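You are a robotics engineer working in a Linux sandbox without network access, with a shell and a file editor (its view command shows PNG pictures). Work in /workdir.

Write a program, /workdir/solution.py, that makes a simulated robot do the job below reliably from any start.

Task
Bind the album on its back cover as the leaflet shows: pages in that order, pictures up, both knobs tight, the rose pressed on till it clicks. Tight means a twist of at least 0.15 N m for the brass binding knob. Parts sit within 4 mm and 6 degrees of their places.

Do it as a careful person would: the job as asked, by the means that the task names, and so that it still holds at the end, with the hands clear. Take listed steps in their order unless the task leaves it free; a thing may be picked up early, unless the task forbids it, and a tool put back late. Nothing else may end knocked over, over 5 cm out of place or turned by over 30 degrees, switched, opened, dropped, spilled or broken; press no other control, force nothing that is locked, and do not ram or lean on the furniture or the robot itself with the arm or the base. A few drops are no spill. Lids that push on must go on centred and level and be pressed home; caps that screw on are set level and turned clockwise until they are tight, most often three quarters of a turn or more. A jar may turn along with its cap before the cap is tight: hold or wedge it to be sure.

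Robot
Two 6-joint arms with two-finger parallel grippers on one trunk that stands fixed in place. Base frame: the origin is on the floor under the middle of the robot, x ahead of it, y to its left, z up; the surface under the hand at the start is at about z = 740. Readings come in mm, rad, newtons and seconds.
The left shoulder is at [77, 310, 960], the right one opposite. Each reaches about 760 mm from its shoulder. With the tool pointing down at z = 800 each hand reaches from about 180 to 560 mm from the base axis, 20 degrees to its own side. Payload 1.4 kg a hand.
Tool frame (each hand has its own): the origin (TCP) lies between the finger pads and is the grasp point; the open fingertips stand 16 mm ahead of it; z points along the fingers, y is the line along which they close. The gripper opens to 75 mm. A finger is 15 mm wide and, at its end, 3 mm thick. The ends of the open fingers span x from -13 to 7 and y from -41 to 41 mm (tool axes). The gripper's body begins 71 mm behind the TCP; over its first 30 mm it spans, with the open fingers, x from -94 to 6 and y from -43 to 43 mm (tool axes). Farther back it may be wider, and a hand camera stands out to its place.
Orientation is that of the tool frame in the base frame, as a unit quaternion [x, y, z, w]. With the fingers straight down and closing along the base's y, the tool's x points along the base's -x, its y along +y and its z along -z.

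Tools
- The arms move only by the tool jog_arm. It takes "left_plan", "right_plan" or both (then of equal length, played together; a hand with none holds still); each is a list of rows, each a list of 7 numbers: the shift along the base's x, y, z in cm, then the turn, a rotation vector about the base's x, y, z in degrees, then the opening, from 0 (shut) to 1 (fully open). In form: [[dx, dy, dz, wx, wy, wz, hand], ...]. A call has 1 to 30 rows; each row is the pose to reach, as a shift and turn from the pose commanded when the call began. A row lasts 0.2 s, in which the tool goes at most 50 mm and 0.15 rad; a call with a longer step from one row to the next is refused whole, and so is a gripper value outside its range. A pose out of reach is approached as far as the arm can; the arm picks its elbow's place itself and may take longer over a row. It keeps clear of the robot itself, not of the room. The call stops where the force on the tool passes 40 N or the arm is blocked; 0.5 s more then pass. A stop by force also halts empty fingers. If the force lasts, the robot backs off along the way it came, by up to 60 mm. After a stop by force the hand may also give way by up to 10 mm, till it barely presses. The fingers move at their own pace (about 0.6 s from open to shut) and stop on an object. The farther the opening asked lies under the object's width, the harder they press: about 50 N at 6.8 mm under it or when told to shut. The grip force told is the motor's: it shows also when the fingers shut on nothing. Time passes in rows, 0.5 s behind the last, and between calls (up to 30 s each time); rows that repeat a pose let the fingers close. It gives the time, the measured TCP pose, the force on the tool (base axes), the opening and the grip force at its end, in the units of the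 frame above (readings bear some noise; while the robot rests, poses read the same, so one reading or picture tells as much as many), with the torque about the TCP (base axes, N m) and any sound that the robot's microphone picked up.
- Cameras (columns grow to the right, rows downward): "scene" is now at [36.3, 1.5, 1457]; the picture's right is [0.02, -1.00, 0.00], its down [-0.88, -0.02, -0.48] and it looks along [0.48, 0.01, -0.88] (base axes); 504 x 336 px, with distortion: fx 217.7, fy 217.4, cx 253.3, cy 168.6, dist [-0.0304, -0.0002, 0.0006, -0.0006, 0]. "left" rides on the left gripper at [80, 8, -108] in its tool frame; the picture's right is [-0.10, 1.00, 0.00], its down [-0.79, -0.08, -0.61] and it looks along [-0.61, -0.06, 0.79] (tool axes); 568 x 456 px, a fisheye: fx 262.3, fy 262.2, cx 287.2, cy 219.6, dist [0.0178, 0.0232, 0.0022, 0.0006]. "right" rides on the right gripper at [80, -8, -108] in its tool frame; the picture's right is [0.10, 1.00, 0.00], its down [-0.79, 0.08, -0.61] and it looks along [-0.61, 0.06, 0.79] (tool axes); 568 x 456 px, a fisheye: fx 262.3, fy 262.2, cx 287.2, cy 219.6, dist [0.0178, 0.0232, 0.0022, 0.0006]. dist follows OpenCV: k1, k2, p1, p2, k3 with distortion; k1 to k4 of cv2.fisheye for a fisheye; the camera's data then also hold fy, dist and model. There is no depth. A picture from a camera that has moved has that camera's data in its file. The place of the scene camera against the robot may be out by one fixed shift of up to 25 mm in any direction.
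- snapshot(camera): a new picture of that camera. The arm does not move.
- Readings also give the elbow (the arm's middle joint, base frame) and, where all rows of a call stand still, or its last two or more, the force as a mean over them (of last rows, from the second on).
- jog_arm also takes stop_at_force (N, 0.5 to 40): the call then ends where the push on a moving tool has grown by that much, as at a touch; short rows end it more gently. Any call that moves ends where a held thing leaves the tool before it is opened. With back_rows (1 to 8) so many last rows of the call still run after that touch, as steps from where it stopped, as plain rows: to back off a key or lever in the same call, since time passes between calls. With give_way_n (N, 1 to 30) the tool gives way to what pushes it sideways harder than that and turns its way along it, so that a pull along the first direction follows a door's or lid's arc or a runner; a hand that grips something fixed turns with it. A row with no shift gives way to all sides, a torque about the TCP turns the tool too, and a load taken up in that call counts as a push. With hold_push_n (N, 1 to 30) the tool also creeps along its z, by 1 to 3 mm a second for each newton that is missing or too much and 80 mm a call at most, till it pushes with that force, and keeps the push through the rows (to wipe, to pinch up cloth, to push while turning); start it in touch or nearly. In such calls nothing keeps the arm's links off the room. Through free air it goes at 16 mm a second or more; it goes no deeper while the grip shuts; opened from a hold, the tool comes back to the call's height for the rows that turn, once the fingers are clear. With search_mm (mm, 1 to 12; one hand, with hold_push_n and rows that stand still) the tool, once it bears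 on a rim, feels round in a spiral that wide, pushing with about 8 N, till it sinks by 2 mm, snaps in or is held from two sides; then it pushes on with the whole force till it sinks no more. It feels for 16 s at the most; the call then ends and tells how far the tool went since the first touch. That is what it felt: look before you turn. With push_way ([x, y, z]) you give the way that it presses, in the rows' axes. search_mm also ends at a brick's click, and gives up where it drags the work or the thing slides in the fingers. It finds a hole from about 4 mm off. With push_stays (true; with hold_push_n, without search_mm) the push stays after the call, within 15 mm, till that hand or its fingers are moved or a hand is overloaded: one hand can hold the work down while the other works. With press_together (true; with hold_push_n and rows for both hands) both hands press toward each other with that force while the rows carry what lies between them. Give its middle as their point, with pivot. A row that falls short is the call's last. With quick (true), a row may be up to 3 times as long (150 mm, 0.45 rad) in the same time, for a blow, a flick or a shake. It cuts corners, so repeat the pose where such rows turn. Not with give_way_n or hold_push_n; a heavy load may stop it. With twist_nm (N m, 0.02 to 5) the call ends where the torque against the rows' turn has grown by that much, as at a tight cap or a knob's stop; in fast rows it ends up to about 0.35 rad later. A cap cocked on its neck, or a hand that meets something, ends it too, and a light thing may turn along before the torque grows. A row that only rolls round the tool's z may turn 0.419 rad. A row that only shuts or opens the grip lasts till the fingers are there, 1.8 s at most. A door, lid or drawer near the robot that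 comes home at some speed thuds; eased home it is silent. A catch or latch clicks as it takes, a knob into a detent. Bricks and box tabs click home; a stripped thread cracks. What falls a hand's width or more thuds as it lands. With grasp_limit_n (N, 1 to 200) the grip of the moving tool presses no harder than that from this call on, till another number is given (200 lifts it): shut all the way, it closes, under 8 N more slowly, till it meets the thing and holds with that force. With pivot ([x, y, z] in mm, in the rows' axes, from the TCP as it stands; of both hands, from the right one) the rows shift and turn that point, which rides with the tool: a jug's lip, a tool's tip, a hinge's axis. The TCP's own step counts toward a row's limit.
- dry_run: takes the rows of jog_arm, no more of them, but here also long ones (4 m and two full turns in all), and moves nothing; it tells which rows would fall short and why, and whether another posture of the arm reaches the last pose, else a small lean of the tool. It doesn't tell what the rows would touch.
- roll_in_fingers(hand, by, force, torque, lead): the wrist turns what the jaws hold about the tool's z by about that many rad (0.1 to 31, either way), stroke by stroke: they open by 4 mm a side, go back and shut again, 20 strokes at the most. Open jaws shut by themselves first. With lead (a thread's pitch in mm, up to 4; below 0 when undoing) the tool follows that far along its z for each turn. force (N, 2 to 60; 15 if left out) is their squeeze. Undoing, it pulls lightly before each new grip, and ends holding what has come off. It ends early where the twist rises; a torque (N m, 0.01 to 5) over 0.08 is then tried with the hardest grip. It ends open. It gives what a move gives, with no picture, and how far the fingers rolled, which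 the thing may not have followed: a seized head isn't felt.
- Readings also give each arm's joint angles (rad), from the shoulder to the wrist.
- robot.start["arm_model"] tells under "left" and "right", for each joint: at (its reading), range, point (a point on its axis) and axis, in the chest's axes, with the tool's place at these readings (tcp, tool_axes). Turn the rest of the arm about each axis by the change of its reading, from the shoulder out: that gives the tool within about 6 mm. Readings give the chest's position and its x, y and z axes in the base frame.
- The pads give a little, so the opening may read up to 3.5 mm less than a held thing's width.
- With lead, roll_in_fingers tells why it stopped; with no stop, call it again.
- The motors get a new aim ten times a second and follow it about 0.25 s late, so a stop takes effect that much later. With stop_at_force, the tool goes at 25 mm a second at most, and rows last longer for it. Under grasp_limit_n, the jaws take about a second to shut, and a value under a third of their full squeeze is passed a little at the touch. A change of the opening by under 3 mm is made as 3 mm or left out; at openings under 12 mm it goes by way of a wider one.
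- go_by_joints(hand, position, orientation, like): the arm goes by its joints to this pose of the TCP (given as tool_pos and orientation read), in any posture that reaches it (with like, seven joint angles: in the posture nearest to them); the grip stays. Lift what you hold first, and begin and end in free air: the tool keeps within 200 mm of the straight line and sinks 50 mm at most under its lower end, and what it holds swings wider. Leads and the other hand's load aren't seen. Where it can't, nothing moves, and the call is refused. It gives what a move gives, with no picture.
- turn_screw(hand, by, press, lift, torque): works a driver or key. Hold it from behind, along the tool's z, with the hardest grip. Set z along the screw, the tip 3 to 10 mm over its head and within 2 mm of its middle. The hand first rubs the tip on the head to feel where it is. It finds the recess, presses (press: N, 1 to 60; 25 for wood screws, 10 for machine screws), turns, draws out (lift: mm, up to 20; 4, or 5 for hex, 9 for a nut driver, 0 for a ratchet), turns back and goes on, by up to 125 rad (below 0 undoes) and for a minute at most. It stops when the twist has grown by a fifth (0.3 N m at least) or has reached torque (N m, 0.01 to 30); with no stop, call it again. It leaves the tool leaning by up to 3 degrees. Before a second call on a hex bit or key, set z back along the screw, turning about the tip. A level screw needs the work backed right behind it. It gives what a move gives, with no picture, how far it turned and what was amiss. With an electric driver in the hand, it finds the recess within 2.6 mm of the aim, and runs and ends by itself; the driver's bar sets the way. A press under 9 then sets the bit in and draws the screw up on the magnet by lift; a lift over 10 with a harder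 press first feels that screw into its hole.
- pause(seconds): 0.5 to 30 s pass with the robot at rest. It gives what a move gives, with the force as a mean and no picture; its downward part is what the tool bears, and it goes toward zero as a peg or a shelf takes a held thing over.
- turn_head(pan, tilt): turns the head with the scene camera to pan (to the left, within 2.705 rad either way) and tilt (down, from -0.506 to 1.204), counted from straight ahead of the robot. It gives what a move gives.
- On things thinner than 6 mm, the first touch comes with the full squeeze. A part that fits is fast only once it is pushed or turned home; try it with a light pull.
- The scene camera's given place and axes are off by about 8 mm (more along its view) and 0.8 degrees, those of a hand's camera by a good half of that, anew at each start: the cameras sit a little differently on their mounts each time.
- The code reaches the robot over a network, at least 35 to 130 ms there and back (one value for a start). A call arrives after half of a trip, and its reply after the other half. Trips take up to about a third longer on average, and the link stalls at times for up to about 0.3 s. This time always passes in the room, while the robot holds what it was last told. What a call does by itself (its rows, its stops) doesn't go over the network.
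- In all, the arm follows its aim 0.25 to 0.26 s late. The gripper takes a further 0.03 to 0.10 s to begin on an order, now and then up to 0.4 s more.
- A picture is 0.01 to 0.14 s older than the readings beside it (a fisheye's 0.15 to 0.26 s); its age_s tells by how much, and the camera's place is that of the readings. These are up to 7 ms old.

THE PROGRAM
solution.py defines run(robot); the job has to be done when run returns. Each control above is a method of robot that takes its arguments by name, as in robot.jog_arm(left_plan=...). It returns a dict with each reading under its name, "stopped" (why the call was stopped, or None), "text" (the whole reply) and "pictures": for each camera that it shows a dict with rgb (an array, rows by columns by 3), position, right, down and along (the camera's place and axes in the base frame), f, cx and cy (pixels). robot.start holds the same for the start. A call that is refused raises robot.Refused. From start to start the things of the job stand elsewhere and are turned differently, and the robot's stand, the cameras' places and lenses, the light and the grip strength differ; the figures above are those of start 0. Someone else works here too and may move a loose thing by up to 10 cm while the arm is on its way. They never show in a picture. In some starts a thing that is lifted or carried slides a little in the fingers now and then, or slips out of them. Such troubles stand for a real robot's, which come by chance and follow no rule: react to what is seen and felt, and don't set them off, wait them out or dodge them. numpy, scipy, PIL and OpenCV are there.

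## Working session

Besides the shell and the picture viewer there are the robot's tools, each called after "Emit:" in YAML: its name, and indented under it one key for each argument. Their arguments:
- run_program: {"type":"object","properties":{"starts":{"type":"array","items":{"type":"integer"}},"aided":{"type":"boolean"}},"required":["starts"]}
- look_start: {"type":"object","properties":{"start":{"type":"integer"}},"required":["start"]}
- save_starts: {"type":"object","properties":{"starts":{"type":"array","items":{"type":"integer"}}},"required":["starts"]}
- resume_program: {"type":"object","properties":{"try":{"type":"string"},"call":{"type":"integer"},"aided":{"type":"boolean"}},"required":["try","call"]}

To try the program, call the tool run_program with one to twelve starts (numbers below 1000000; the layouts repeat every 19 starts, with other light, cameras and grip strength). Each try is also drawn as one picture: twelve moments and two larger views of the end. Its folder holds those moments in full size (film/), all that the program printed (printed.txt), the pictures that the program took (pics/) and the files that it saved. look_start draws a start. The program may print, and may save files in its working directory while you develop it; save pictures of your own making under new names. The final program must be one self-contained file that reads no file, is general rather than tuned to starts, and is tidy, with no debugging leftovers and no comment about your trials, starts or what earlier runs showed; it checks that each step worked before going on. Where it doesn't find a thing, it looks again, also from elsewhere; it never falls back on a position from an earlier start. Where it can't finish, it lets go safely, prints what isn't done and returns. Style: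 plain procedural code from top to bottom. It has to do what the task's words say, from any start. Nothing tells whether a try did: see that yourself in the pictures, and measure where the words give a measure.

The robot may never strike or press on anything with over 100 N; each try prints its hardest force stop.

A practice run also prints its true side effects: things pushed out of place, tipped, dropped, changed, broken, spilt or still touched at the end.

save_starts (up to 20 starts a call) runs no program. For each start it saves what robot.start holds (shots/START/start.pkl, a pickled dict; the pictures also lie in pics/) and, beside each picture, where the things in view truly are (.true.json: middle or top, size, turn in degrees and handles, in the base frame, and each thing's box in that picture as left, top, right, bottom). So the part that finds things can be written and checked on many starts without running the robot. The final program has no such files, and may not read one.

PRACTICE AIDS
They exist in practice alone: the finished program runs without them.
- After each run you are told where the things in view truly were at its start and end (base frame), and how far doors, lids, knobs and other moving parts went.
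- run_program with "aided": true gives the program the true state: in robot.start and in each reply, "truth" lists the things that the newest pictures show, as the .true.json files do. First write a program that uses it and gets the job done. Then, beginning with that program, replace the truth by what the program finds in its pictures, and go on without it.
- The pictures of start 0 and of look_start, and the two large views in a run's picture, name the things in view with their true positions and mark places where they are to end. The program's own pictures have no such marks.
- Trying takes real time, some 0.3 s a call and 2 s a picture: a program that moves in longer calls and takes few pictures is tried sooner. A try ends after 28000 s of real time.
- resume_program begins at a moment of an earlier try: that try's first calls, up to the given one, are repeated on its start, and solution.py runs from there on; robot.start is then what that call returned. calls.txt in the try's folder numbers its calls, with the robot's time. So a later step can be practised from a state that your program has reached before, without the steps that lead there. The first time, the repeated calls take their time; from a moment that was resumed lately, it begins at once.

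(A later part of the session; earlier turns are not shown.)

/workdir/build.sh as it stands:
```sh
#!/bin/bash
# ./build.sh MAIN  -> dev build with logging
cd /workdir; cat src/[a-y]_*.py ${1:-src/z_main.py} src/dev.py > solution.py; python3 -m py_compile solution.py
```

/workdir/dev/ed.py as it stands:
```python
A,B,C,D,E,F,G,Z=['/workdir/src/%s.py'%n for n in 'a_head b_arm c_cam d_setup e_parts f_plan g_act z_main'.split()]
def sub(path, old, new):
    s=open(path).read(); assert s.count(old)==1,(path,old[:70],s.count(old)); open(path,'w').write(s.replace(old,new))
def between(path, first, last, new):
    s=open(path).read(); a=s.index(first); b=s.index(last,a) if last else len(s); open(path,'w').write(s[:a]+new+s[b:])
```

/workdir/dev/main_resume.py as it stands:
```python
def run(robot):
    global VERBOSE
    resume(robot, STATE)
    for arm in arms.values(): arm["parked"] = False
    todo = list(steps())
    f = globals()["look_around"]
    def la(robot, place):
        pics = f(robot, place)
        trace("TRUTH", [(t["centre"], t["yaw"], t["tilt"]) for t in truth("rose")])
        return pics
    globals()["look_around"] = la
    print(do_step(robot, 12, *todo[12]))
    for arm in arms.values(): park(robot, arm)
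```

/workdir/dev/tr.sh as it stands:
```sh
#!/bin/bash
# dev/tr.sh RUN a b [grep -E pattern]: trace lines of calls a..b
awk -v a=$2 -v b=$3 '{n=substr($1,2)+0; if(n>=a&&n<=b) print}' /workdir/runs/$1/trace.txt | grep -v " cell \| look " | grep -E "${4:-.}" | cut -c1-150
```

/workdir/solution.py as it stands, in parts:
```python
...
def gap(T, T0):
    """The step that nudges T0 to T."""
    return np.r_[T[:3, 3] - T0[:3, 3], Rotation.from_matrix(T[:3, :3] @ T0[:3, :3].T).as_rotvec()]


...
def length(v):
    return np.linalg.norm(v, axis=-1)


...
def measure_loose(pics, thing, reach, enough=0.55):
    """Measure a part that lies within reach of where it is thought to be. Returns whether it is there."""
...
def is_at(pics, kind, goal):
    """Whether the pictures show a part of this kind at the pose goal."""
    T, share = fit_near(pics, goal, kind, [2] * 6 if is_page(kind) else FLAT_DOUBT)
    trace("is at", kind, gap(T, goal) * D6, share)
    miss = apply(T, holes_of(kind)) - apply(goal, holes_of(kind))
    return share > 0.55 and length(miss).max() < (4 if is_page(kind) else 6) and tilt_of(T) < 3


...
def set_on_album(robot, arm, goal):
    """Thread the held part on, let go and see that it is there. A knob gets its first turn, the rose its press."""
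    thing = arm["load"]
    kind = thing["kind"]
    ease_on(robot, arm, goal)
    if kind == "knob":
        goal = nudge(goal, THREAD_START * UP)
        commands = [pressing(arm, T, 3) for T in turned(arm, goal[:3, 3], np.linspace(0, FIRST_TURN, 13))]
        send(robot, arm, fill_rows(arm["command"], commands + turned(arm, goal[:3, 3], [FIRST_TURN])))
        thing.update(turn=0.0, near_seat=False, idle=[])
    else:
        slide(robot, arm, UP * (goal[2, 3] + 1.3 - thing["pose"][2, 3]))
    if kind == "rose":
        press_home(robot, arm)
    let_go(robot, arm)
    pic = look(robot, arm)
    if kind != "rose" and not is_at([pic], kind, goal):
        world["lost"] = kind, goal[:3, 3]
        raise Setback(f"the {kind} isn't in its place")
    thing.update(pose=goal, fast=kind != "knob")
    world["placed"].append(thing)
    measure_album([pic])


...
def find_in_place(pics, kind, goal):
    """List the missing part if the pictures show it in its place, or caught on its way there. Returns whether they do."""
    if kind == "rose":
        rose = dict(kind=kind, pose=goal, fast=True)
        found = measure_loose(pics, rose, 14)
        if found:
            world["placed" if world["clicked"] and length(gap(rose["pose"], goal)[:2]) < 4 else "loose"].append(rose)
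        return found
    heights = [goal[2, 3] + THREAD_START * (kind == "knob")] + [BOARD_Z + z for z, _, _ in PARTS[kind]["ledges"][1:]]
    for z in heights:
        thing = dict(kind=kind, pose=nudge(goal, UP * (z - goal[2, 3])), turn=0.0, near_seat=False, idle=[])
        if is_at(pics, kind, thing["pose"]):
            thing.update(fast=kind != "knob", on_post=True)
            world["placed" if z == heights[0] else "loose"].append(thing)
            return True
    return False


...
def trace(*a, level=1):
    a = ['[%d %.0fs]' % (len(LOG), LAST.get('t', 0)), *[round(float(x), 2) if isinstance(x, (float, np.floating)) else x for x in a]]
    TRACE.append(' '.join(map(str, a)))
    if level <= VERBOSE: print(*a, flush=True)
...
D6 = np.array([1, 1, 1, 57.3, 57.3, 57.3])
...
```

```bash
cd /workdir; dev/tr.sh 034_start106 0 130 "SETBACK|STEP|measured|held|shut|TRUTH|grip miss|rose|STOP" | head -70
```

```text
[10 1327s] TRUTH [([458.0, -55.0, 758.0], 105.0, 180)]
[18 1349s] TRUTH [([458.0, -55.0, 758.0], 105.0, 180)]
[18 1349s] measured rose [463.34 -46.02 767.  ] 180.0 179.0 1.36
[18 1349s] STEP rose right [50.  0.] 54.42 True [463.63 -46.14 767.  ]
[20 1355s] measured rose [463.3  -46.31 767.  ] 90.0 179.0 1.43
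[22 1360s] measured rose [463.13 -46.14 767.  ] 90.0 179.0 1.37
[22 1360s] grip miss [-0.55 -0.16  1.97 -0.25 -0.25 -0.23] [-0.9 -1.6  0. ]
[25 1362s] shut [ 0.64  0.1  -2.08  0.26 -0.2  -0.24] [0.45 0.25 0.39] 33.8
[27 1363s] held rose [0.12 0.   0.  ] [1.25, 0.75, 0.8]
[38 1390s] TRUTH [([366.0, 26.0, 760.0], -180.0, 45)]
[38 1390s] measured rose [383.55  37.29 765.  ] -60.0 90.0 0.0
[38 1390s] SETBACK the rose isn't where it was
[48 1425s] TRUTH [([366.0, 26.0, 760.0], -180.0, 45)]
[56 1446s] TRUTH [([366.0, 26.0, 760.0], -180.0, 45)]
[56 1446s] rose [0.81] rest 0.33
[64 1467s] TRUTH [([366.0, 26.0, 760.0], -180.0, 45)]
[64 1467s] measured rose [377.2   37.83 752.93] -9.23 45.0 1.13
[64 1467s] STEP rose left [0. 0.] 7.92 True [377.2   37.83 752.93]
[67 1478s] measured rose [377.88  38.23 752.93] -9.23 45.0 1.32
[69 1482s] measured rose [378.13  37.73 752.93] -9.23 45.0 1.39
[69 1482s] grip miss [ 0.92  1.02  1.76 -0.16  0.59 -0.  ] [0.3 1.3 0.4]
[72 1486s] shut [ 0.48  0.59 -0.86  0.05  0.17  0.12] [-0.09  0.19  0.19] 34.0
[74 1488s] held rose [-0.43 -1.33  0.  ] [1.11, 1.03, 0.33]
[87 1519s] TRUTH [([389.0, 82.0, 758.0], 158.0, 0)]
[87 1519s] measured rose [394.36  90.5  748.  ] 0.0 0.0 1.25
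[87 1519s] STEP rose left [5. 0.] 0.01 False [394.36  90.5  748.  ]
[89 1526s] measured rose [394.29  90.44 748.  ] 0.0 0.0 1.22
[91 1529s] measured rose [394.44  90.15 748.  ] 0.0 0.0 1.15
[91 1529s] grip miss [ 0.01  1.58  0.69 -0.13  0.62  0.  ] [ 0.  -0.7  0.6]
[94 1531s] shut [-1.4   0.78 -2.38  0.19  0.24  0.06] [-0.06 -0.03  0.65] 33.8
[96 1534s] held rose [-0.33 -0.22  0.  ] [1.04, 0.94, 0.21]
[98 1539s] held rose [-0.53  0.66  0.  ] [0.8, 0.73, 0.18]
[100 1542s] held rose [-0.16  0.44 -0.  ] [0.8, 0.7, 0.18]
[102 1544s] held rose [0.25 1.5  0.  ] [0.84, 0.69, 0.24]
[104 1546s] held rose [-0.25  1.5   0.  ] [0.86, 0.68, 0.25]
[106 1548s] held rose [-0.25  1.5   0.  ] [0.85, 0.68, 0.26]
[108 1550s] held rose [-0.21  1.37  0.  ] [0.81, 0.68, 0.21]
[110 1551s] held rose [-0.25  0.9   0.  ] [0.92, 0.75, 0.29]
```

View /workdir/runs/034_start106/film.png

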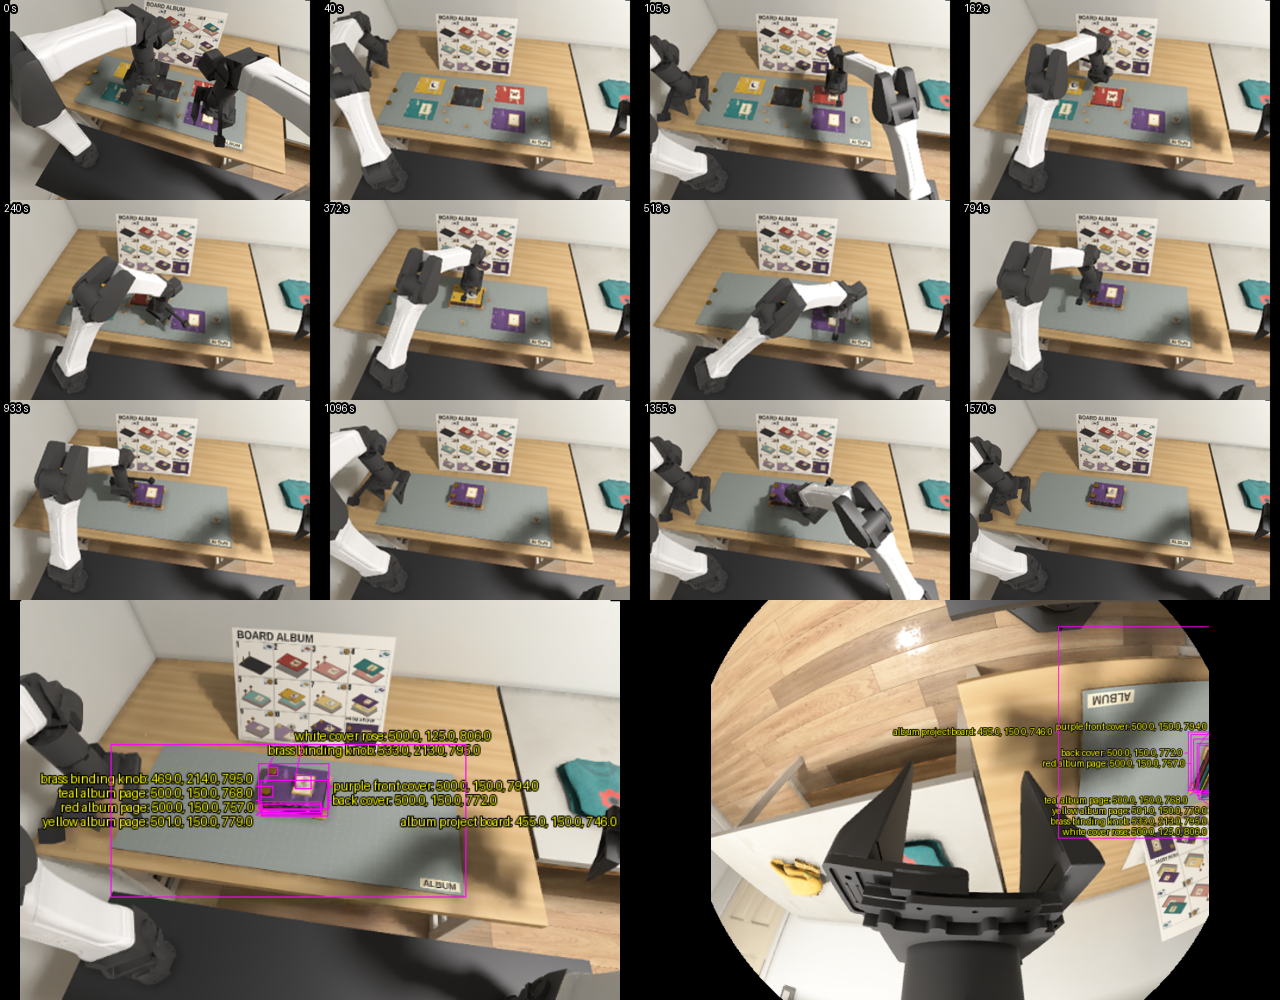

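```bash
cd /workdir/dev; cat > e1.py <<'E'
from ed import *
sub(G,'''    if kind != "rose" and not is_at([pic], kind, goal):
''','''    if not is_at([pic], kind, goal):
''')
sub(E,'''    """Whether the pictures show a part of this kind at the pose goal."""
''','''    """Whether the pictures show a part of this kind at the pose goal."""
    if kind == "rose":
        return measure_loose(pics, dict(kind=kind, pose=goal), 3)
''')
sub(Z,'''length(gap(rose["pose"], goal)[:2]) < 4''','''length(gap(rose["pose"], goal)[:2]) < 6''')
E
python3 e1.py; cd ..; ./build.sh; cat > final.sh <<'E'
#!/bin/bash
# ./final.sh -> solution.py without any development code
cd /workdir; cat src/[a-z]_*.py | grep -v '^ *trace(' > solution.py; python3 -m py_compile solution.py; grep -n "trace\|D6\|__import__" solution.py
E
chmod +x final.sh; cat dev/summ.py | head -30
```

```text
"""python3 dev/summ.py RUN…: one line per step"""
import sys,re
for run in sys.argv[1:]:
    print('==',run); cur=None; out=[]
    def flush():
        if cur: print(cur['head'],'miss%d peck%d'%(cur['miss'],cur['peck']),*cur['notes'])
    for ln in open(f'/workdir/runs/{run}/trace.txt'):
        m=re.match(r'\[(\d+) (\d+)s\] (.*)',ln)
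        if not m: continue
        c,t,x=m.groups()
        if x.startswith('STEP'):
            flush(); w=re.match(r'STEP (.*) (left|right) \[(.*?)\] (\S+) (\w+)',x)
            cur=dict(head='%4s %-11s %s p%s c%s%s'%(c,w[1],w[2][0],w[3].split()[0],w[4],' RELAY'*(w[5]=='True')),miss=0,peck=0,notes=[])
        elif cur is None: continue
        elif x.startswith('miss'): cur['miss']+=1
        elif x.startswith('peck'): cur['peck']+=1
        elif x.startswith('SETBACK'): cur['notes'].append(f'<{c}:{x[8:]}>')
        elif x.startswith('is at'): cur['notes'].append('at'+x.split()[-1])
        elif x.startswith('measured'): cur['notes'].append('m'+x.split()[-1])
        elif x.startswith('load') and float(x.split()[-2])>1.5: cur['notes'].append(f'slid{x.split()[-2]}/{x.split()[-3]}@{c}')
        elif x.startswith('TEXT') and 'reach' in x: cur['notes'].append('OOR') if 'OOR' not in cur['notes'] else 0
        elif x.startswith('STOPPED') and 'torque' not in x and 'left the' not in x: cur['notes'].append('STOP@'+c)
        elif x.startswith('REFUSED'): cur['notes'].append('REFUSED@'+c)
    flush()
```

Emit:
run_program:
  starts: [112,113,114,115,116,117,118,119,120,121,122,123]

```text
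start 112: the program ran to its end; ended at 1168 s after 630 calls; force stops 0; side effects: none; picture: runs/035_start112/film.png
truly, at the start (base frame, mm): red album page middle [513.0, -305.0, 753.0], turned 57.0 degrees; wooden spacer ring middle [224.0, -59.0, 752.0], turned 42.0 degrees; wooden spacer ring middle [447.0, 161.0, 752.0], turned -102.0 degrees; teal album page middle [295.0, 270.0, 753.0], turned -90.0 degrees; wooden spacer ring middle [269.0, 163.0, 752.0], turned -41.0 degrees; wooden spacer ring middle [346.0, 163.0, 752.0], turned 112.0 degrees; yellow album page middle [445.0, 270.0, 753.0], turned -90.0 degrees; wooden spacer ring middle [395.0, -151.0, 752.0], turned 8.0 degrees; wooden spacer ring middle [471.0, -56.0, 752.0], turned 10.0 degrees; purple front cover middle [295.0, -170.0, 757.0], turned -90.0 degrees; brass binding knob middle [319.0, 468.0, 754.0], turned -132.0 degrees; brass binding knob middle [300.0, 389.0, 754.0], turned -122.0 degrees; white cover rose middle [351.0, -340.0, 758.0], turned 25.0 degrees; album project board middle [355.0, 50.0, 746.0], turned -90.0 degrees; back cover middle [400.0, 50.0, 772.0], turned -90.0 degrees; album leaflet middle [655.0, 57.0, 873.0], turned -95.0 degrees
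truly, at the end (base frame, mm): red album page middle [401.0, 52.0, 757.0], turned -90.0 degrees; teal album page middle [401.0, 51.0, 768.0], turned -89.0 degrees; yellow album page middle [401.0, 51.0, 779.0], turned -90.0 degrees; purple front cover middle [401.0, 52.0, 794.0], turned -90.0 degrees; brass binding knob middle [368.0, 114.0, 795.0], turned 107.0 degrees; brass binding knob middle [432.0, 114.0, 795.0], turned 82.0 degrees; white cover rose middle [401.0, 27.0, 806.0], turned 10.0 degrees; album project board middle [355.0, 50.0, 746.0], turned -90.0 degrees; folded teal t-shirt middle [521.0, -759.0, 770.0], turned -89.0 degrees; back cover middle [399.0, 51.0, 772.0], turned -90.0 degrees
[58 142s] STOPPED stopped in row 5 (right hand): the held thing left the tool; the commanded pose is now the
Step 1: the red page slipped out of the fingers.
The album is bound, both knobs are tight and the rose has clicked.

start 113: the program ran to its end; ended at 1102 s after 649 calls; force stops 0; side effects: none; picture: runs/035_start113/film.png
truly, at the start (base frame, mm): red album page middle [551.0, -283.0, 753.0], turned 178.0 degrees; wooden spacer ring middle [294.0, 119.0, 752.0], turned -21.0 degrees; wooden spacer ring middle [345.0, 320.0, 752.0], turned 151.0 degrees; teal album page middle [345.0, 220.0, 753.0], turned -90.0 degrees; wooden spacer ring middle [309.0, -107.0, 752.0], turned -149.0 degrees; wooden spacer ring middle [407.0, 108.0, 752.0], turned -3.0 degrees; yellow album page middle [495.0, 220.0, 753.0], turned -90.0 degrees; wooden spacer ring middle [445.0, 118.0, 752.0], turned -98.0 degrees; wooden spacer ring middle [446.0, -113.0, 752.0], turned -99.0 degrees; purple front cover middle [352.0, -269.0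, 757.0], turned 104.0 degrees; brass binding knob middle [530.0, 384.0, 754.0], turned -40.0 degrees; brass binding knob middle [539.0, 340.0, 754.0], turned -95.0 degrees; white cover rose middle [529.0, -435.0, 752.0], turned -125.0 degrees; album project board middle [405.0, 0.0, 746.0], turned -90.0 degrees; back cover middle [450.0, 0.0, 772.0], turned -90.0 degrees
truly, at the end (base frame, mm): red album page middle [451.0, 0.0, 757.0], turned -91.0 degrees; teal album page middle [449.0, 1.0, 768.0], turned -91.0 degrees; yellow album page middle [449.0, 1.0, 779.0], turned -91.0 degrees; purple front cover middle [449.0, 0.0, 794.0], turned -91.0 degrees; brass binding knob middle [483.0, 63.0, 795.0], turned -97.0 degrees; brass binding knob middle [419.0, 63.0, 795.0], turned 87.0 degrees; white cover rose middle [449.0, -25.0, 806.0], turned -73.0 degrees
The album is bound, both knobs are tight and the rose has clicked.

start 114: the program ran to its end; ended at 1163 s after 635 calls; force stops 0; side effects: none; picture: runs/035_start114/film.png
truly, at the start (base frame, mm): red album page middle [378.0, -162.0, 753.0], turned -2.0 degrees; wooden spacer ring middle [318.0, 345.0, 752.0], turned -37.0 degrees; wooden spacer ring middle [418.0, 111.0, 752.0], turned -129.0 degrees; teal album page middle [345.0, 220.0, 753.0], turned -90.0 degrees; wooden spacer ring middle [526.0, 177.0, 752.0], turned 176.0 degrees; wooden spacer ring middle [309.0, 115.0, 752.0], turned 72.0 degrees; yellow album page middle [583.0, 377.0, 753.0], turned 39.0 degrees; wooden spacer ring middle [543.0, 111.0, 752.0], turned 146.0 degrees; wooden spacer ring middle [299.0, -16.0, 752.0], turned 69.0 degrees; purple front cover middle [343.0, -303.0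, 757.0], turned 180.0 degrees; brass binding knob middle [366.0, 337.0, 754.0], turned -141.0 degrees; brass binding knob middle [461.0, 128.0, 754.0], turned 51.0 degrees; white cover rose middle [566.0, -268.0, 758.0], turned 95.0 degrees; album project board middle [405.0, 0.0, 746.0], turned -90.0 degrees; back cover middle [450.0, 0.0, 772.0], turned -90.0 degrees
truly, at the end (base frame, mm): red album page middle [448.0, 2.0, 757.0], turned -90.0 degrees; teal album page middle [449.0, 2.0, 768.0], turned -90.0 degrees; yellow album page middle [451.0, 0.0, 779.0], turned -90.0 degrees; purple front cover middle [449.0, 2.0, 794.0], turned -90.0 degrees; brass binding knob middle [418.0, 64.0, 795.0], turned -166.0 degrees; brass binding knob middle [482.0, 64.0, 795.0], turned -157.0 degrees; white cover rose middle [449.0, -23.0, 806.0], turned 125.0 degrees
Step 4: the teal page isn't where it was.
The album is bound, both knobs are tight and the rose has clicked.

start 115: the program ran to its end; ended at 1316 s after 791 calls; force stops 0; side effects: none; picture: runs/035_start115/film.png
truly, at the start (base frame, mm): red album page middle [495.0, -220.0, 753.0], turned -90.0 degrees; wooden spacer ring middle [309.0, 101.0, 752.0], turned 68.0 degrees; wooden spacer ring middle [306.0, -131.0, 752.0], turned -163.0 degrees; teal album page middle [345.0, 220.0, 753.0], turned -90.0 degrees; wooden spacer ring middle [396.0, 326.0, 752.0], turned -126.0 degrees; wooden spacer ring middle [360.0, -95.0, 752.0], turned -135.0 degrees; yellow album page middle [495.0, 220.0, 753.0], turned -90.0 degrees; wooden spacer ring middle [366.0, -39.0, 752.0], turned -108.0 degrees; wooden spacer ring middle [549.0, -44.0, 752.0], turned 86.0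 degrees; purple front cover middle [338.0, -273.0, 757.0], turned 76.0 degrees; brass binding knob middle [490.0, 402.0, 754.0], turned -25.0 degrees; brass binding knob middle [539.0, 96.0, 754.0], turned 110.0 degrees; white cover rose middle [508.0, -393.0, 758.0], turned 85.0 degrees; album project board middle [405.0, 0.0, 746.0], turned -90.0 degrees; back cover middle [450.0, 0.0, 772.0], turned -90.0 degrees; album leaflet middle [706.0, -49.0, 873.0], turned -88.0 degrees
truly, at the end (base frame, mm): red album page middle [451.0, 0.0, 757.0], turned -91.0 degrees; teal album page middle [450.0, 0.0, 768.0], turned -90.0 degrees; yellow album page middle [450.0, 1.0, 779.0], turned -92.0 degrees; purple front cover middle [451.0, 1.0, 794.0], turned -90.0 degrees; brass binding knob middle [483.0, 63.0, 795.0], turned -1.0 degrees; brass binding knob middle [419.0, 64.0, 795.0], turned 28.0 degrees; white cover rose middle [450.0, -24.0, 806.0], turned 174.0 degrees
Step 4: the teal page has moved.
Step 4: the teal page isn't where it was.
[153 278s] STOPPED stopped in row 7 (left hand): the held thing left the tool; the commanded pose is now the 
Step 4: the teal page slipped out of the fingers.
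Step 9: the ring doesn't go on.
[577 904s] STOPPED stopped in row 4 (left hand): the held thing left the tool; the commanded pose is now the 
Step 12: the knob slipped out of the fingers.
The album is bound, both knobs are tight and the rose has clicked.

start 116: the program ran to its end; ended at 1076 s after 630 calls; force stops 0; side effects: none; picture: runs/035_start116/film.png
truly, at the start (base frame, mm): red album page middle [545.0, -220.0, 753.0], turned -90.0 degrees; wooden spacer ring middle [396.0, -141.0, 752.0], turned -88.0 degrees; wooden spacer ring middle [429.0, 339.0, 752.0], turned -159.0 degrees; teal album page middle [395.0, 220.0, 753.0], turned -90.0 degrees; wooden spacer ring middle [453.0, 114.0, 752.0], turned -74.0 degrees; wooden spacer ring middle [376.0, 119.0, 752.0], turned 99.0 degrees; yellow album page middle [602.0, 407.0, 753.0], turned -97.0 degrees; wooden spacer ring middle [341.0, -70.0, 752.0], turned 149.0 degrees; wooden spacer ring middle [425.0, -363.0, 752.0], turned 103.0 degrees; purple front cover middle [396.0, -249.0, 757.0], turned -91.0 degrees; brass binding knob middle [440.0, 404.0, 754.0], turned 95.0 degrees; brass binding knob middle [598.0, 93.0, 754.0], turned 128.0 degrees; white cover rose middle [557.0, -419.0, 758.0], turned 72.0 degrees; album project board middle [455.0, 0.0, 746.0], turned -90.0 degrees; back cover middle [500.0, 0.0, 772.0], turned -90.0 degrees; album leaflet middle [732.0, -103.0, 873.0], turned -92.0 degrees
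truly, at the end (base frame, mm): red album page middle [500.0, 1.0, 757.0], turned -91.0 degrees; teal album page middle [499.0, 2.0, 768.0], turned -90.0 degrees; yellow album page middle [500.0, 2.0, 779.0], turned -91.0 degrees; purple front cover middle [502.0, 1.0, 794.0], turned -89.0 degrees; brass binding knob middle [532.0, 63.0, 795.0], turned 52.0 degrees; brass binding knob middle [468.0, 64.0, 795.0], turned 134.0 degrees; white cover rose middle [502.0, -24.0, 806.0], turned 117.0 degrees
The album is bound, both knobs are tight and the rose has clicked.

start 117: the program ran to its end; ended at 1081 s after 687 calls; force stops 0; side effects: none; picture: runs/035_start117/film.png
truly, at the start (base frame, mm): red album page middle [545.0, -220.0, 753.0], turned -90.0 degrees; wooden spacer ring middle [419.0, -81.0, 752.0], turned -91.0 degrees; teal album page middle [396.0, 307.0, 753.0], turned -97.0 degrees; wooden spacer ring middle [333.0, -177.0, 752.0], turned -69.0 degrees; wooden spacer ring middle [323.0, 73.0, 752.0], turned -103.0 degrees; yellow album page middle [545.0, 220.0, 753.0], turned -90.0 degrees; wooden spacer ring middle [351.0, -86.0, 752.0], turned -161.0 degrees; wooden spacer ring middle [398.0, 62.0, 752.0], turned 109.0 degrees; purple front cover middle [401.0, -294.0, 757.0], turned -96.0 degrees; brass binding knob middle [588.0, 351.0, 754.0], turned 59.0 degrees; brass binding knob middle [511.0, 376.0, 754.0], turned 158.0 degrees; white cover rose middle [558.0, -353.0, 758.0], turned -153.0 degrees; album project board middle [455.0, 0.0, 746.0], turned -90.0 degrees; back cover middle [500.0, 0.0, 772.0], turned -90.0 degrees
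truly, at the end (base frame, mm): red album page middle [501.0, 0.0, 757.0], turned -90.0 degrees; teal album page middle [498.0, 1.0, 768.0], turned -91.0 degrees; yellow album page middle [497.0, 1.0, 779.0], turned -92.0 degrees; purple front cover middle [501.0, 1.0, 794.0], turned -88.0 degrees; brass binding knob middle [468.0, 64.0, 795.0], turned 53.0 degrees; brass binding knob middle [532.0, 64.0, 795.0], turned 108.0 degrees; white cover rose middle [502.0, -24.0, 806.0], turned -123.0 degrees
The album is bound, both knobs are tight and the rose has clicked.

start 118: the program ran to its end; ended at 1178 s after 698 calls; force stops 0; side effects: none; picture: runs/035_start118/film.png
truly, at the start (base frame, mm): red album page middle [558.0, -178.0, 753.0], turned -90.0 degrees; wooden spacer ring middle [422.0, 107.0, 752.0], turned -19.0 degrees; wooden spacer ring middle [329.0, -39.0, 752.0], turned -105.0 degrees; teal album page middle [395.0, 220.0, 753.0], turned -90.0 degrees; wooden spacer ring middle [446.0, -104.0, 752.0], turned 178.0 degrees; wooden spacer ring middle [341.0, 106.0, 752.0], turned 126.0 degrees; yellow album page middle [635.0, 317.0, 752.0], turned 77.0 degrees; wooden spacer ring middle [347.0, 10.0, 752.0], turned -54.0 degrees; wooden spacer ring middle [480.0, -227.0, 752.0], turned 93.0 degrees; purple front cover middle [395.0, -220.0, 757.0], turned -90.0 degrees; brass binding knob middle [534.0, 418.0, 754.0], turned -77.0 degrees; brass binding knob middle [564.0, 147.0, 754.0], turned -103.0 degrees; white cover rose middle [392.0, -364.0, 758.0], turned 145.0 degrees; album project board middle [455.0, 0.0, 746.0], turned -90.0 degrees; back cover middle [500.0, 0.0, 772.0], turned -90.0 degrees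; album leaflet middle [735.0, -95.0, 873.0], turned -89.0 degrees
truly, at the end (base frame, mm): red album page middle [499.0, 1.0, 757.0], turned -91.0 degrees; teal album page middle [500.0, 0.0, 768.0], turned -91.0 degrees; yellow album page middle [500.0, 2.0, 779.0], turned -91.0 degrees; purple front cover middle [501.0, 0.0, 794.0], turned -91.0 degrees; brass binding knob middle [533.0, 63.0, 795.0], turned -112.0 degrees; brass binding knob middle [469.0, 64.0, 795.0], turned -122.0 degrees; white cover rose middle [500.0, -25.0, 806.0], turned 174.0 degrees
Step 11: the knob slid in the fingers.
The album is bound, both knobs are tight and the rose has clicked.

start 119: the program ran to its end; ended at 1183 s after 726 calls; force stops 0; side effects: none; picture: runs/035_start119/film.png
truly, at the start (base frame, mm): red album page middle [492.0, -206.0, 753.0], turned -95.0 degrees; wooden spacer ring middle [479.0, 203.0, 752.0], turned 90.0 degrees; wooden spacer ring middle [380.0, -63.0, 752.0], turned 23.0 degrees; teal album page middle [295.0, 320.0, 753.0], turned -90.0 degrees; wooden spacer ring middle [252.0, 192.0, 752.0], turned 55.0 degrees; wooden spacer ring middle [311.0, 80.0, 752.0], turned -16.0 degrees; yellow album page middle [445.0, 320.0, 753.0], turned -90.0 degrees; wooden spacer ring middle [381.0, -279.0, 752.0], turned 173.0 degrees; wooden spacer ring middle [245.0, 56.0, 752.0], turned 73.0 degrees; purple front cover middle [280.0, -94.0, 757.0], turned -87.0 degrees; brass binding knob middle [438.0, 527.0, 751.0], turned 59.0 degrees; brass binding knob middle [524.0, 503.0, 754.0], turned 91.0 degrees; white cover rose middle [468.0, -335.0, 752.0], turned -163.0 degrees; album project board middle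 [355.0, 100.0, 746.0], turned -90.0 degrees; back cover middle [400.0, 100.0, 772.0], turned -90.0 degrees; album leaflet middle [642.0, 102.0, 873.0], turned -89.0 degrees
truly, at the end (base frame, mm): red album page middle [399.0, 101.0, 757.0], turned -91.0 degrees; teal album page middle [400.0, 101.0, 768.0], turned -90.0 degrees; yellow album page middle [398.0, 101.0, 779.0], turned -91.0 degrees; purple front cover middle [398.0, 102.0, 794.0], turned -91.0 degrees; brass binding knob middle [367.0, 164.0, 795.0], turned -150.0 degrees; brass binding knob middle [431.0, 164.0, 795.0], turned -78.0 degrees; white cover rose middle [398.0, 77.0, 806.0], turned 155.0 degrees; album project board middle [355.0, 100.0, 746.0], turned -90.0 degrees; back cover middle [399.0, 101.0, 772.0], turned -90.0 degrees; folded teal t-shirt middle [521.0, -709.0, 770.0], turned -89.0 degrees; folded teal t-shirt middle [526.0, -704.0, 750.0], turned -91.0 degrees
Step 13: the rose slid in the fingers.
The album is bound, both knobs are tight and the rose has clicked.

start 120: the program ran to its end; ended at 1083 s after 639 calls; force stops 0; side effects: none; picture: runs/035_start120/film.png
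truly, at the start (base frame, mm): red album page middle [545.0, -170.0, 753.0], turned -90.0 degrees; wooden spacer ring middle [430.0, -138.0, 752.0], turned -56.0 degrees; wooden spacer ring middle [352.0, -121.0, 752.0], turned -128.0 degrees; teal album page middle [395.0, 270.0, 753.0], turned -90.0 degrees; wooden spacer ring middle [401.0, -204.0, 752.0], turned -52.0 degrees; wooden spacer ring middle [402.0, 142.0, 752.0], turned -76.0 degrees; yellow album page middle [545.0, 270.0, 753.0], turned -90.0 degrees; wooden spacer ring middle [594.0, 149.0, 752.0], turned -33.0 degrees; wooden spacer ring middle [382.0, 72.0, 752.0], turned 127.0 degrees; purple front cover middle [432.0, -359.0, 757.0], turned -40.0 degrees; brass binding knob middle [621.0, 406.0, 754.0], turned -142.0 degrees; brass binding knob middle [513.0, 415.0, 754.0], turned -18.0 degrees; white cover rose middle [592.0, -279.0, 758.0], turned -9.0 degrees; album project board middle [455.0, 50.0, 746.0], turned -90.0 degrees; back cover middle [500.0, 50.0, 772.0], turned -90.0 degrees; album leaflet middle [726.0, -32.0, 873.0], turned -90.0 degrees
truly, at the end (base frame, mm): red album page middle [501.0, 49.0, 757.0], turned -91.0 degrees; teal album page middle [500.0, 50.0, 768.0], turned -91.0 degrees; yellow album page middle [502.0, 51.0, 779.0], turned -90.0 degrees; purple front cover middle [501.0, 51.0, 794.0], turned -91.0 degrees; brass binding knob middle [469.0, 114.0, 795.0], turned -132.0 degrees; brass binding knob middle [533.0, 113.0, 795.0], turned -68.0 degrees; white cover rose middle [500.0, 26.0, 806.0], turned 35.0 degrees
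The album is bound, both knobs are tight and the rose has clicked.

start 121: the program ran to its end; ended at 992 s after 595 calls; force stops 0; side effects: none; picture: runs/035_start121/film.png
truly, at the start (base frame, mm): red album page middle [507.0, -173.0, 753.0], turned 92.0 degrees; wooden spacer ring middle [298.0, 186.0, 752.0], turned -140.0 degrees; wooden spacer ring middle [300.0, 246.0, 752.0], turned -93.0 degrees; teal album page middle [295.0, 370.0, 753.0], turned -90.0 degrees; wooden spacer ring middle [480.0, 208.0, 752.0], turned -172.0 degrees; wooden spacer ring middle [262.0, 63.0, 752.0], turned 84.0 degrees; yellow album page middle [445.0, 370.0, 753.0], turned -90.0 degrees; wooden spacer ring middle [224.0, 146.0, 752.0], turned -171.0 degrees; wooden spacer ring middle [245.0, 263.0, 752.0], turned 72.0 degrees; purple front cover middle [295.0, -70.0, 757.0], turned -90.0 degrees; brass binding knob middle [473.0, 538.0, 754.0], turned -77.0 degrees; brass binding knob middle [531.0, 579.0, 750.0], turned 44.0 degrees; white cover rose middle [411.0, -244.0, 758.0], turned -24.0 degrees; album project board middle [355.0, 150.0, 746.0], turned -90.0 degrees; back cover middle [400.0, 150.0, 772.0], turned -90.0 degrees; album leaflet middle [653.0, 146.0, 873.0], turned -96.0 degrees
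truly, at the end (base frame, mm): red album page middle [400.0, 152.0, 757.0], turned -90.0 degrees; teal album page middle [400.0, 152.0, 768.0], turned -91.0 degrees; yellow album page middle [398.0, 152.0, 779.0], turned -91.0 degrees; purple front cover middle [399.0, 151.0, 794.0], turned -91.0 degrees; brass binding knob middle [432.0, 214.0, 795.0], turned 145.0 degrees; brass binding knob middle [368.0, 214.0, 795.0], turned -59.0 degrees; white cover rose middle [398.0, 126.0, 806.0], turned 36.0 degrees; album project board middle [355.0, 150.0, 746.0], turned -90.0 degrees; back cover middle [400.0, 151.0, 772.0], turned -90.0 degrees; folded teal t-shirt middle [521.0, -659.0, 770.0], turned -89.0 degrees; folded teal t-shirt middle [526.0, -654.0, 750.0], turned -91.0 degrees
The album is bound, both knobs are tight and the rose has clicked.

start 122: the program ran to its end; ended at 1027 s after 592 calls; force stops 0; side effects: none; picture: runs/035_start122/film.png
truly, at the start (base frame, mm): red album page middle [445.0, -70.0, 753.0], turned -90.0 degrees; wooden spacer ring middle [338.0, 485.0, 752.0], turned -31.0 degrees; wooden spacer ring middle [281.0, 48.0, 752.0], turned -47.0 degrees; teal album page middle [295.0, 370.0, 753.0], turned -90.0 degrees; wooden spacer ring middle [263.0, 209.0, 752.0], turned -108.0 degrees; wooden spacer ring middle [299.0, 144.0, 752.0], turned 127.0 degrees; yellow album page middle [445.0, 370.0, 753.0], turned -90.0 degrees; wooden spacer ring middle [427.0, 263.0, 752.0], turned -28.0 degrees; wooden spacer ring middle [295.0, 259.0, 752.0], turned 83.0 degrees; purple front cover middle [295.0, -70.0, 757.0], turned -90.0 degrees; brass binding knob middle [445.0, 547.0, 754.0],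 turned -85.0 degrees; brass binding knob middle [499.0, 549.0, 754.0], turned 10.0 degrees; white cover rose middle [399.0, -284.0, 750.0], turned 80.0 degrees; album project board middle [355.0, 150.0, 746.0], turned -90.0 degrees; back cover middle [400.0, 150.0, 772.0], turned -90.0 degrees; album leaflet middle [664.0, 185.0, 873.0], turned -97.0 degrees
truly, at the end (base frame, mm): red album page middle [400.0, 151.0, 757.0], turned -91.0 degrees; teal album page middle [400.0, 151.0, 768.0], turned -91.0 degrees; yellow album page middle [400.0, 152.0, 779.0], turned -91.0 degrees; purple front cover middle [401.0, 151.0, 794.0], turned -90.0 degrees; brass binding knob middle [433.0, 213.0, 795.0], turned -140.0 degrees; brass binding knob middle [369.0, 214.0, 795.0], turned 29.0 degrees; white cover rose middle [401.0, 126.0, 806.0], turned 50.0 degrees; album project board middle [355.0, 150.0, 746.0], turned -90.0 degrees; back cover middle [400.0, 151.0, 772.0], turned -91.0 degrees; folded teal t-shirt middle [521.0, -659.0, 770.0], turned -89.0 degrees; folded teal t-shirt middle [527.0, -653.0, 750.0], turned -91.0 degrees
The album is bound, both knobs are tight and the rose has clicked.

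start 123: the program ran to its end; ended at 992 s after 597 calls; force stops 0; side effects: none; picture: runs/035_start123/film.png
truly, at the start (base frame, mm): red album page middle [574.0, -269.0, 753.0], turned -89.0 degrees; wooden spacer ring middle [535.0, 45.0, 752.0], turned -69.0 degrees; wooden spacer ring middle [442.0, 402.0, 752.0], turned -10.0 degrees; teal album page middle [345.0, 270.0, 753.0], turned -90.0 degrees; wooden spacer ring middle [340.0, -60.0, 752.0], turned 117.0 degrees; wooden spacer ring middle [461.0, -75.0, 752.0], turned -160.0 degrees; yellow album page middle [483.0, 281.0, 753.0], turned 77.0 degrees; wooden spacer ring middle [342.0, 58.0, 752.0], turned 47.0 degrees; wooden spacer ring middle [307.0, 4.0, 752.0], turned -78.0 degrees; purple front cover middle [335.0, -254.0, 757.0], turned 92.0 degrees; brass binding knob middle [475.0, 162.0, 754.0], turned -38.0 degrees; brass binding knob middle [403.0, 166.0, 754.0], turned -10.0 degrees; white cover rose middle [535.0, -112.0, 758.0], turned 124.0 degrees; album project board middle [405.0, 50.0, 746.0], turned -90.0 degrees; back cover middle [450.0, 50.0, 772.0], turned -90.0 degrees; album leaflet middle [720.0, 91.0, 873.0], turned -96.0 degrees
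truly, at the end (base frame, mm): red album page middle [451.0, 49.0, 757.0], turned -90.0 degrees; teal album page middle [449.0, 50.0, 768.0], turned -90.0 degrees; yellow album page middle [449.0, 50.0, 779.0], turned -91.0 degrees; purple front cover middle [452.0, 50.0, 794.0], turned -90.0 degrees; brass binding knob middle [419.0, 114.0, 795.0], turned 57.0 degrees; brass binding knob middle [483.0, 113.0, 795.0], turned -13.0 degrees; white cover rose middle [452.0, 25.0, 806.0], turned 139.0 degrees
The album is bound, both knobs are tight and the rose has clicked.
```

```bash
cd /workdir; python3 - <<'E'
import re,glob
for f in sorted(glob.glob('/workdir/runs/035*/trace.txt')):
    L=[l.strip() for l in open(f)]
    ends=[];last=None;feel=[]
    out=[]
    idx=[i for i,l in enumerate(L) if '] strokes' in l]+[len(L)]
    for a,b in zip(idx,idx[1:]):
        fe=[float(l.split()[4]) for l in L[a:b] if '] feel' in l]
        st=[float(l.split()[3]) for l in L[a:b] if '] stroke ' in l]
        out.append('%.0f/%.2f'%(st[-1] if st else -1,fe[-1] if fe else -1))
    rose=[l.split()[-1] for l in L if 'measured rose' in l][-1]
    pr=[l.split()[3] for l in L if '] press' in l]
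    print(f.split('/')[-2][-3:],*out,'rose',rose,'press',pr[-1], L[-1].split('] ')[1])
E
```

```text
112 2169/0.39 2174/0.48 2177/0.24 2187/0.24 rose 1.27 press 10 cpu 105.42
113 2127/0.27 2125/0.32 2129/0.28 2128/0.29 rose 1.2 press 15 cpu 107.88
114 2133/0.26 2128/0.32 2140/0.25 2130/0.27 rose 1.13 press 15 cpu 114.74
115 2128/0.41 2125/0.40 2131/0.30 2125/0.26 rose 1.09 press 15 cpu 136.64
116 2137/0.24 2142/0.24 2147/0.30 2159/0.28 rose 1.19 press 15 cpu 111.51
117 2162/0.25 2156/0.34 2175/0.29 2165/0.28 rose 1.09 press 15 cpu 105.0
118 2137/0.35 2130/0.38 2146/0.24 2134/0.36 rose 1.13 press 10 cpu 124.39
119 2153/0.45 2150/0.36 2366/0.37 2150/0.26 rose 1.13 press 10 cpu 118.44
120 2161/0.31 2161/0.28 2163/0.29 2164/0.33 rose 1.15 press 10 cpu 99.1
121 2130/0.35 2121/0.25 2130/0.28 2136/0.28 rose 1.18 press 10 cpu 102.95
122 2130/0.26 2128/0.26 2135/0.26 2133/0.24 rose 1.06 press 15 cpu 82.06
123 2139/0.26 2160/0.51 2142/0.25 2165/0.30 rose 1.13 press 10 cpu 90.5
```

```bash
cd /workdir; python3 dev/summ.py 035_start115 | cut -c1-170; python3 dev/summ.py 035_start1{12,13,14,16,17,18,19,20,21,22,23} | awk '/^==/{r=$2} /peck([6-9]|[1-9][0-9])/{print r, $0}' | cut -c1-130
```

```text
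== 035_start115
  33 red page    r p10. c3.1 miss2 peck2 m0.96 m0.96 at0.91
  56 ring        l p5. c0.53 miss3 peck5 m1.0 m0.97 at0.88
  88 ring        l p5. c0.53 miss2 peck2 m0.95 m0.98 at0.82
 111 teal page   l p15. c3.45 miss0 peck0 m0.86 m0.15 <115:the teal page has moved>
 125 teal page   l p15. c4.11 miss0 peck0 m0.16 <127:the teal page isn't where it was> m0.9
 143 teal page   l p10. c4.1 miss0 peck0 m0.87 m0.82 <153:the teal page slipped out of the fingers> m0.88
 167 teal page   l p15. c3.47 miss6 peck2 m0.85 m0.83 at0.82
 200 ring        l p10. c0.68 miss2 peck2 m1.0 m0.93 at0.87
 223 ring        l p5. c0.75 miss3 peck4 m0.93 m0.85 at0.9
 252 yellow page l p15. c3.43 miss3 peck2 m0.86 m0.92 slid4.06/0.88@263 at0.91
 277 ring        l p0. c0.74 miss2 peck3 m1.0 m0.98 at0.73
 303 ring        r p25. c2.47 miss4 peck25 m1.0 m0.95 <396:the ring doesn't go on>
 408 ring        l p5. c0.52 miss1 peck2 m0.93 m0.97 at0.82
 431 front cover r p5. c3.97 miss3 peck2 m0.98 m0.93 slid5.79/0.92@444 at0.97
 458 knob        l p10. c0.29 miss2 peck1 m1.0 m0.96 at0.96 at0.96
 567 knob        l p15. c0.81 miss0 peck0 m1.0 m0.96 <577:the knob slipped out of the fingers> m0.96
 594 knob        l p15. c0.8 miss2 peck1 m1.0 m0.92 at0.67 at0.98 at0.92 at0.96 m1.25
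 760 rose        r p5. c0.0 miss3 peck1 m1.36 m1.18 m1.09
035_start117  197 yellow page l p25. c4.73 miss2 peck6 m0.9 m0.96 at0.94
035_start119   58 ring        l p5. c0.53 miss2 peck6 m0.95 m0.88 at0.82
035_start119  215 ring        l p5. c0.56 miss3 peck6 m0.98 m0.92 at0.82
035_start120   82 ring        l p5. c0.53 miss2 peck7 m0.97 m0.95 at0.87
035_start122   56 ring        l p5. c0.53 miss2 peck6 m1.0 m1.0 at0.9
```

```bash
cd /workdir; grep -n "strokes\|heard" runs/035_start119/trace.txt | cut -c1-120; n=$(grep "\] strokes" runs/035_start119/trace.txt | sed -n 3p | sed 's/^\[\([0-9]*\) .*/\1/'); dev/tr.sh 035_start119 $n $((n+75)) "feel|brisk|stroke|regrip|STOP|is at" | cut -c1-110 | head -70; grep -h "heard" runs/035*/trace.txt | sed 's/.*TEXT//' | sort | uniq -c
```

```text
652:[327 432s] strokes left 390.0 165.0 5.0
823:[468 710s] strokes left 510.0 285.0 5.0
965:[600 951s] strokes left 390.0 165.0 5.0
1002:[633 993s] strokes left 510.0 285.0 5.0
1124:[718 1168s] TEXT heard: snap
[600 951s] strokes left 390.0 165.0 5.0
[602 957s] is at knob [-1.33  0.02 -0.   -0.   -0.    0.  ] 0.94
[604 958s] regrip [-2.97  2.17 -1.02  0.41  0.19 -0.79] [-0.4  0.4 -0.9]
[606 959s] regrip [-1.15  0.84  1.33  0.14 -0.13 -0.34] [ 0.4 -0.1  0.4]
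[608 962s] feel 0.0 -0.01 [ 1.3 -0.5  1.4] 23.8
[609 963s] feel 1.93 0.01 [ 0.2 -1.4  0.5] 23.8
[610 964s] feel 4.13 0.03 [ 0.1 -0.2 -0.1] 23.8
[611 965s] feel 6.75 0.05 [ 0.  -0.1  1.1] 23.8
[612 967s] brisk 45.36 0.12 [ 1.2 -1.5  0.7]
[613 969s] brisk 79.66 0.08 [ 2.  -1.6  1.1]
[614 972s] brisk 113.79 0.1 [ 1.7 -0.7  1.7]
[615 974s] brisk 147.93 0.1 [-1.2 -0.1  2.6]
[616 976s] brisk 181.74 0.24 [-0.4 -0.5  1. ]
[617 977s] feel 179.01 0.07 [-0.4 -0.4  1.1] 23.3
[618 978s] feel 182.09 0.08 [-0.7  0.1  0.7] 23.3
[619 979s] feel 184.84 0.07 [ 1.4 -1.   2.1] 23.3
[620 980s] feel 187.27 0.09 [ 1.1 -0.6  1. ] 23.3
[621 981s] feel 190.02 0.12 [ 1.5 -0.2  1.6] 23.3
[622 982s] feel 192.31 0.07 [ 2.4 -0.1  2.1] 23.3
[623 983s] feel 194.82 0.13 [ 1.5 -0.2  2.6] 23.3
[624 984s] feel 197.2 0.14 [ 2.1 -2.5  2.1] 23.3
[625 985s] feel 199.58 0.09 [ 1.9 -1.6  1.9] 23.3
[626 986s] feel 202.46 0.13 [ 2.3 -1.1  2.7] 23.3
[627 987s] feel 205.04 0.11 [ 1.7 -0.8  1.2] 23.3
[628 988s] feel 207.3 0.1 [ 1.5 -0.8  2. ] 23.3
[629 989s] feel 209.7 0.22 [ 1.4 -0.9  1.7] 23.3
[630 990s] feel 211.7 0.37 [ 0.8 -1.4  2.2] 23.1
[630 990s] stroke 2366.41 0.4 [ 0.8 -1.4  2.2] 23.1 [0. 0. 0.]
[633 993s] strokes left 510.0 285.0 5.0
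[636 1002s] is at knob [ 0.35  0.17 -0.   -0.   -0.    0.  ] 0.83
[638 1004s] regrip [ 1.78  1.26  0.23  0.4  -0.33 -0.63] [-0.4  0.2  0.8]
[640 1005s] regrip [-0.14  0.16  1.19  0.08  0.13 -0.6 ] [0.3 0.5 0.2]
[642 1007s] feel 0.0 0.26 [-2.  -0.4  0.9] 23.8
[642 1007s] stroke 2150.28 0.3 [-2.  -0.4  0.9] 23.8 [0. 0. 0.]
     12  heard: snap
```

```bash
cd /workdir; cat > dev/knobs.py <<'E'
import re,glob,sys
for f in sorted(glob.glob(f'/workdir/runs/{sys.argv[1]}*/trace.txt')):
    L=[l.strip() for l in open(f)]
    out=[]
    idx=[i for i,l in enumerate(L) if '] strokes' in l]+[len(L)]
    for a,b in zip(idx,idx[1:]):
        fe=[float(l.split()[4]) for l in L[a:b] if '] feel' in l]
        st=[float(l.split()[3]) for l in L[a:b] if '] stroke ' in l]
        out.append('%.0f/%.2f'%(st[-1] if st else -1,fe[-1] if fe else -1))
    print(f.split('/')[-2],*out)
E
python3 dev/knobs.py 032; python3 dev/knobs.py 033; dev/tr.sh 035_start119 420 470 "feel|brisk|stroke|regrip|STOP|is at|STEP" | cut -c1-110 | tail -28
```

```text
032_start46 2134/0.25 2141/0.29 2149/0.31 2146/0.32
032_start47 2147/0.25 2131/0.25 2158/0.27 2142/0.35
032_start48
032_start50 2131/0.27 2144/0.29 2136/0.31 2147/0.27
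032_start51 2130/0.47 2126/0.32 2130/0.26 2142/0.27
032_start52 2134/0.25 2126/0.42 2146/0.32 2130/0.38
032_start54 2165/0.35 2158/0.49 2175/0.32 2175/0.38
032_start55 2163/0.37 2161/0.29 2173/0.34 2170/0.29
032_start56 2334/0.40 2195/0.26 2395/0.43 2198/0.29
032_start59 2143/0.27 2160/0.41 2159/0.36 2164/0.27
032_start61 2124/0.25 2129/0.24 2127/0.30 2134/0.26
032_start62 2159/0.24 2153/0.26 2177/0.28 2153/0.29
033_start100 2136/0.24 2147/0.28 2138/0.26 2149/0.30
033_start101 2153/0.27 2160/0.49 2160/0.27 2167/0.31
033_start102 2139/0.29 2135/0.28 2141/0.26 2135/0.25
033_start103 2136/0.29 2127/0.28 2156/0.26 2129/0.27
033_start104 2148/0.30 2158/0.25 2156/0.26 2164/0.28
033_start105 2165/0.46 2154/0.25 2172/0.32 2161/0.25
033_start106 2127/0.27 2155/0.49 2132/0.27 2167/0.31
033_start107 2117/0.24 2133/0.26 2132/0.27 2138/0.29
033_start108 2110/0.29 2120/0.26 2112/0.24 2132/0.27
033_start109 2123/0.39 2121/0.27 2126/0.26 2128/0.28
033_start110 2126/0.25 2138/0.30 2134/0.29 2138/0.28
033_start111 2167/0.39 2160/0.32 2175/0.24 2163/0.35
[420 638s] brisk 105.79 0.12 [ 0.1 -0.8  1.2]
[421 641s] brisk 140.03 0.49 [-1.  -1.6  1.8]
[422 642s] feel 136.01 0.45 [ 0.8 -0.2  2.6] 23.5
[422 642s] stroke 2152.93 0.48 [ 0.8 -0.2  2.6] 23.5 [-0.24  0.97  2.59]
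[425 645s] STEP knob left [20.  0.] 7.12 True [435.5  515.16 745.62]
[440 680s] STEP knob left [5. 0.] 0.19 False [384. 301. 748.]
[468 710s] is at knob [-2.13  0.57  0.   -0.   -0.    0.  ] 0.75
[468 710s] strokes left 510.0 285.0 5.0
```

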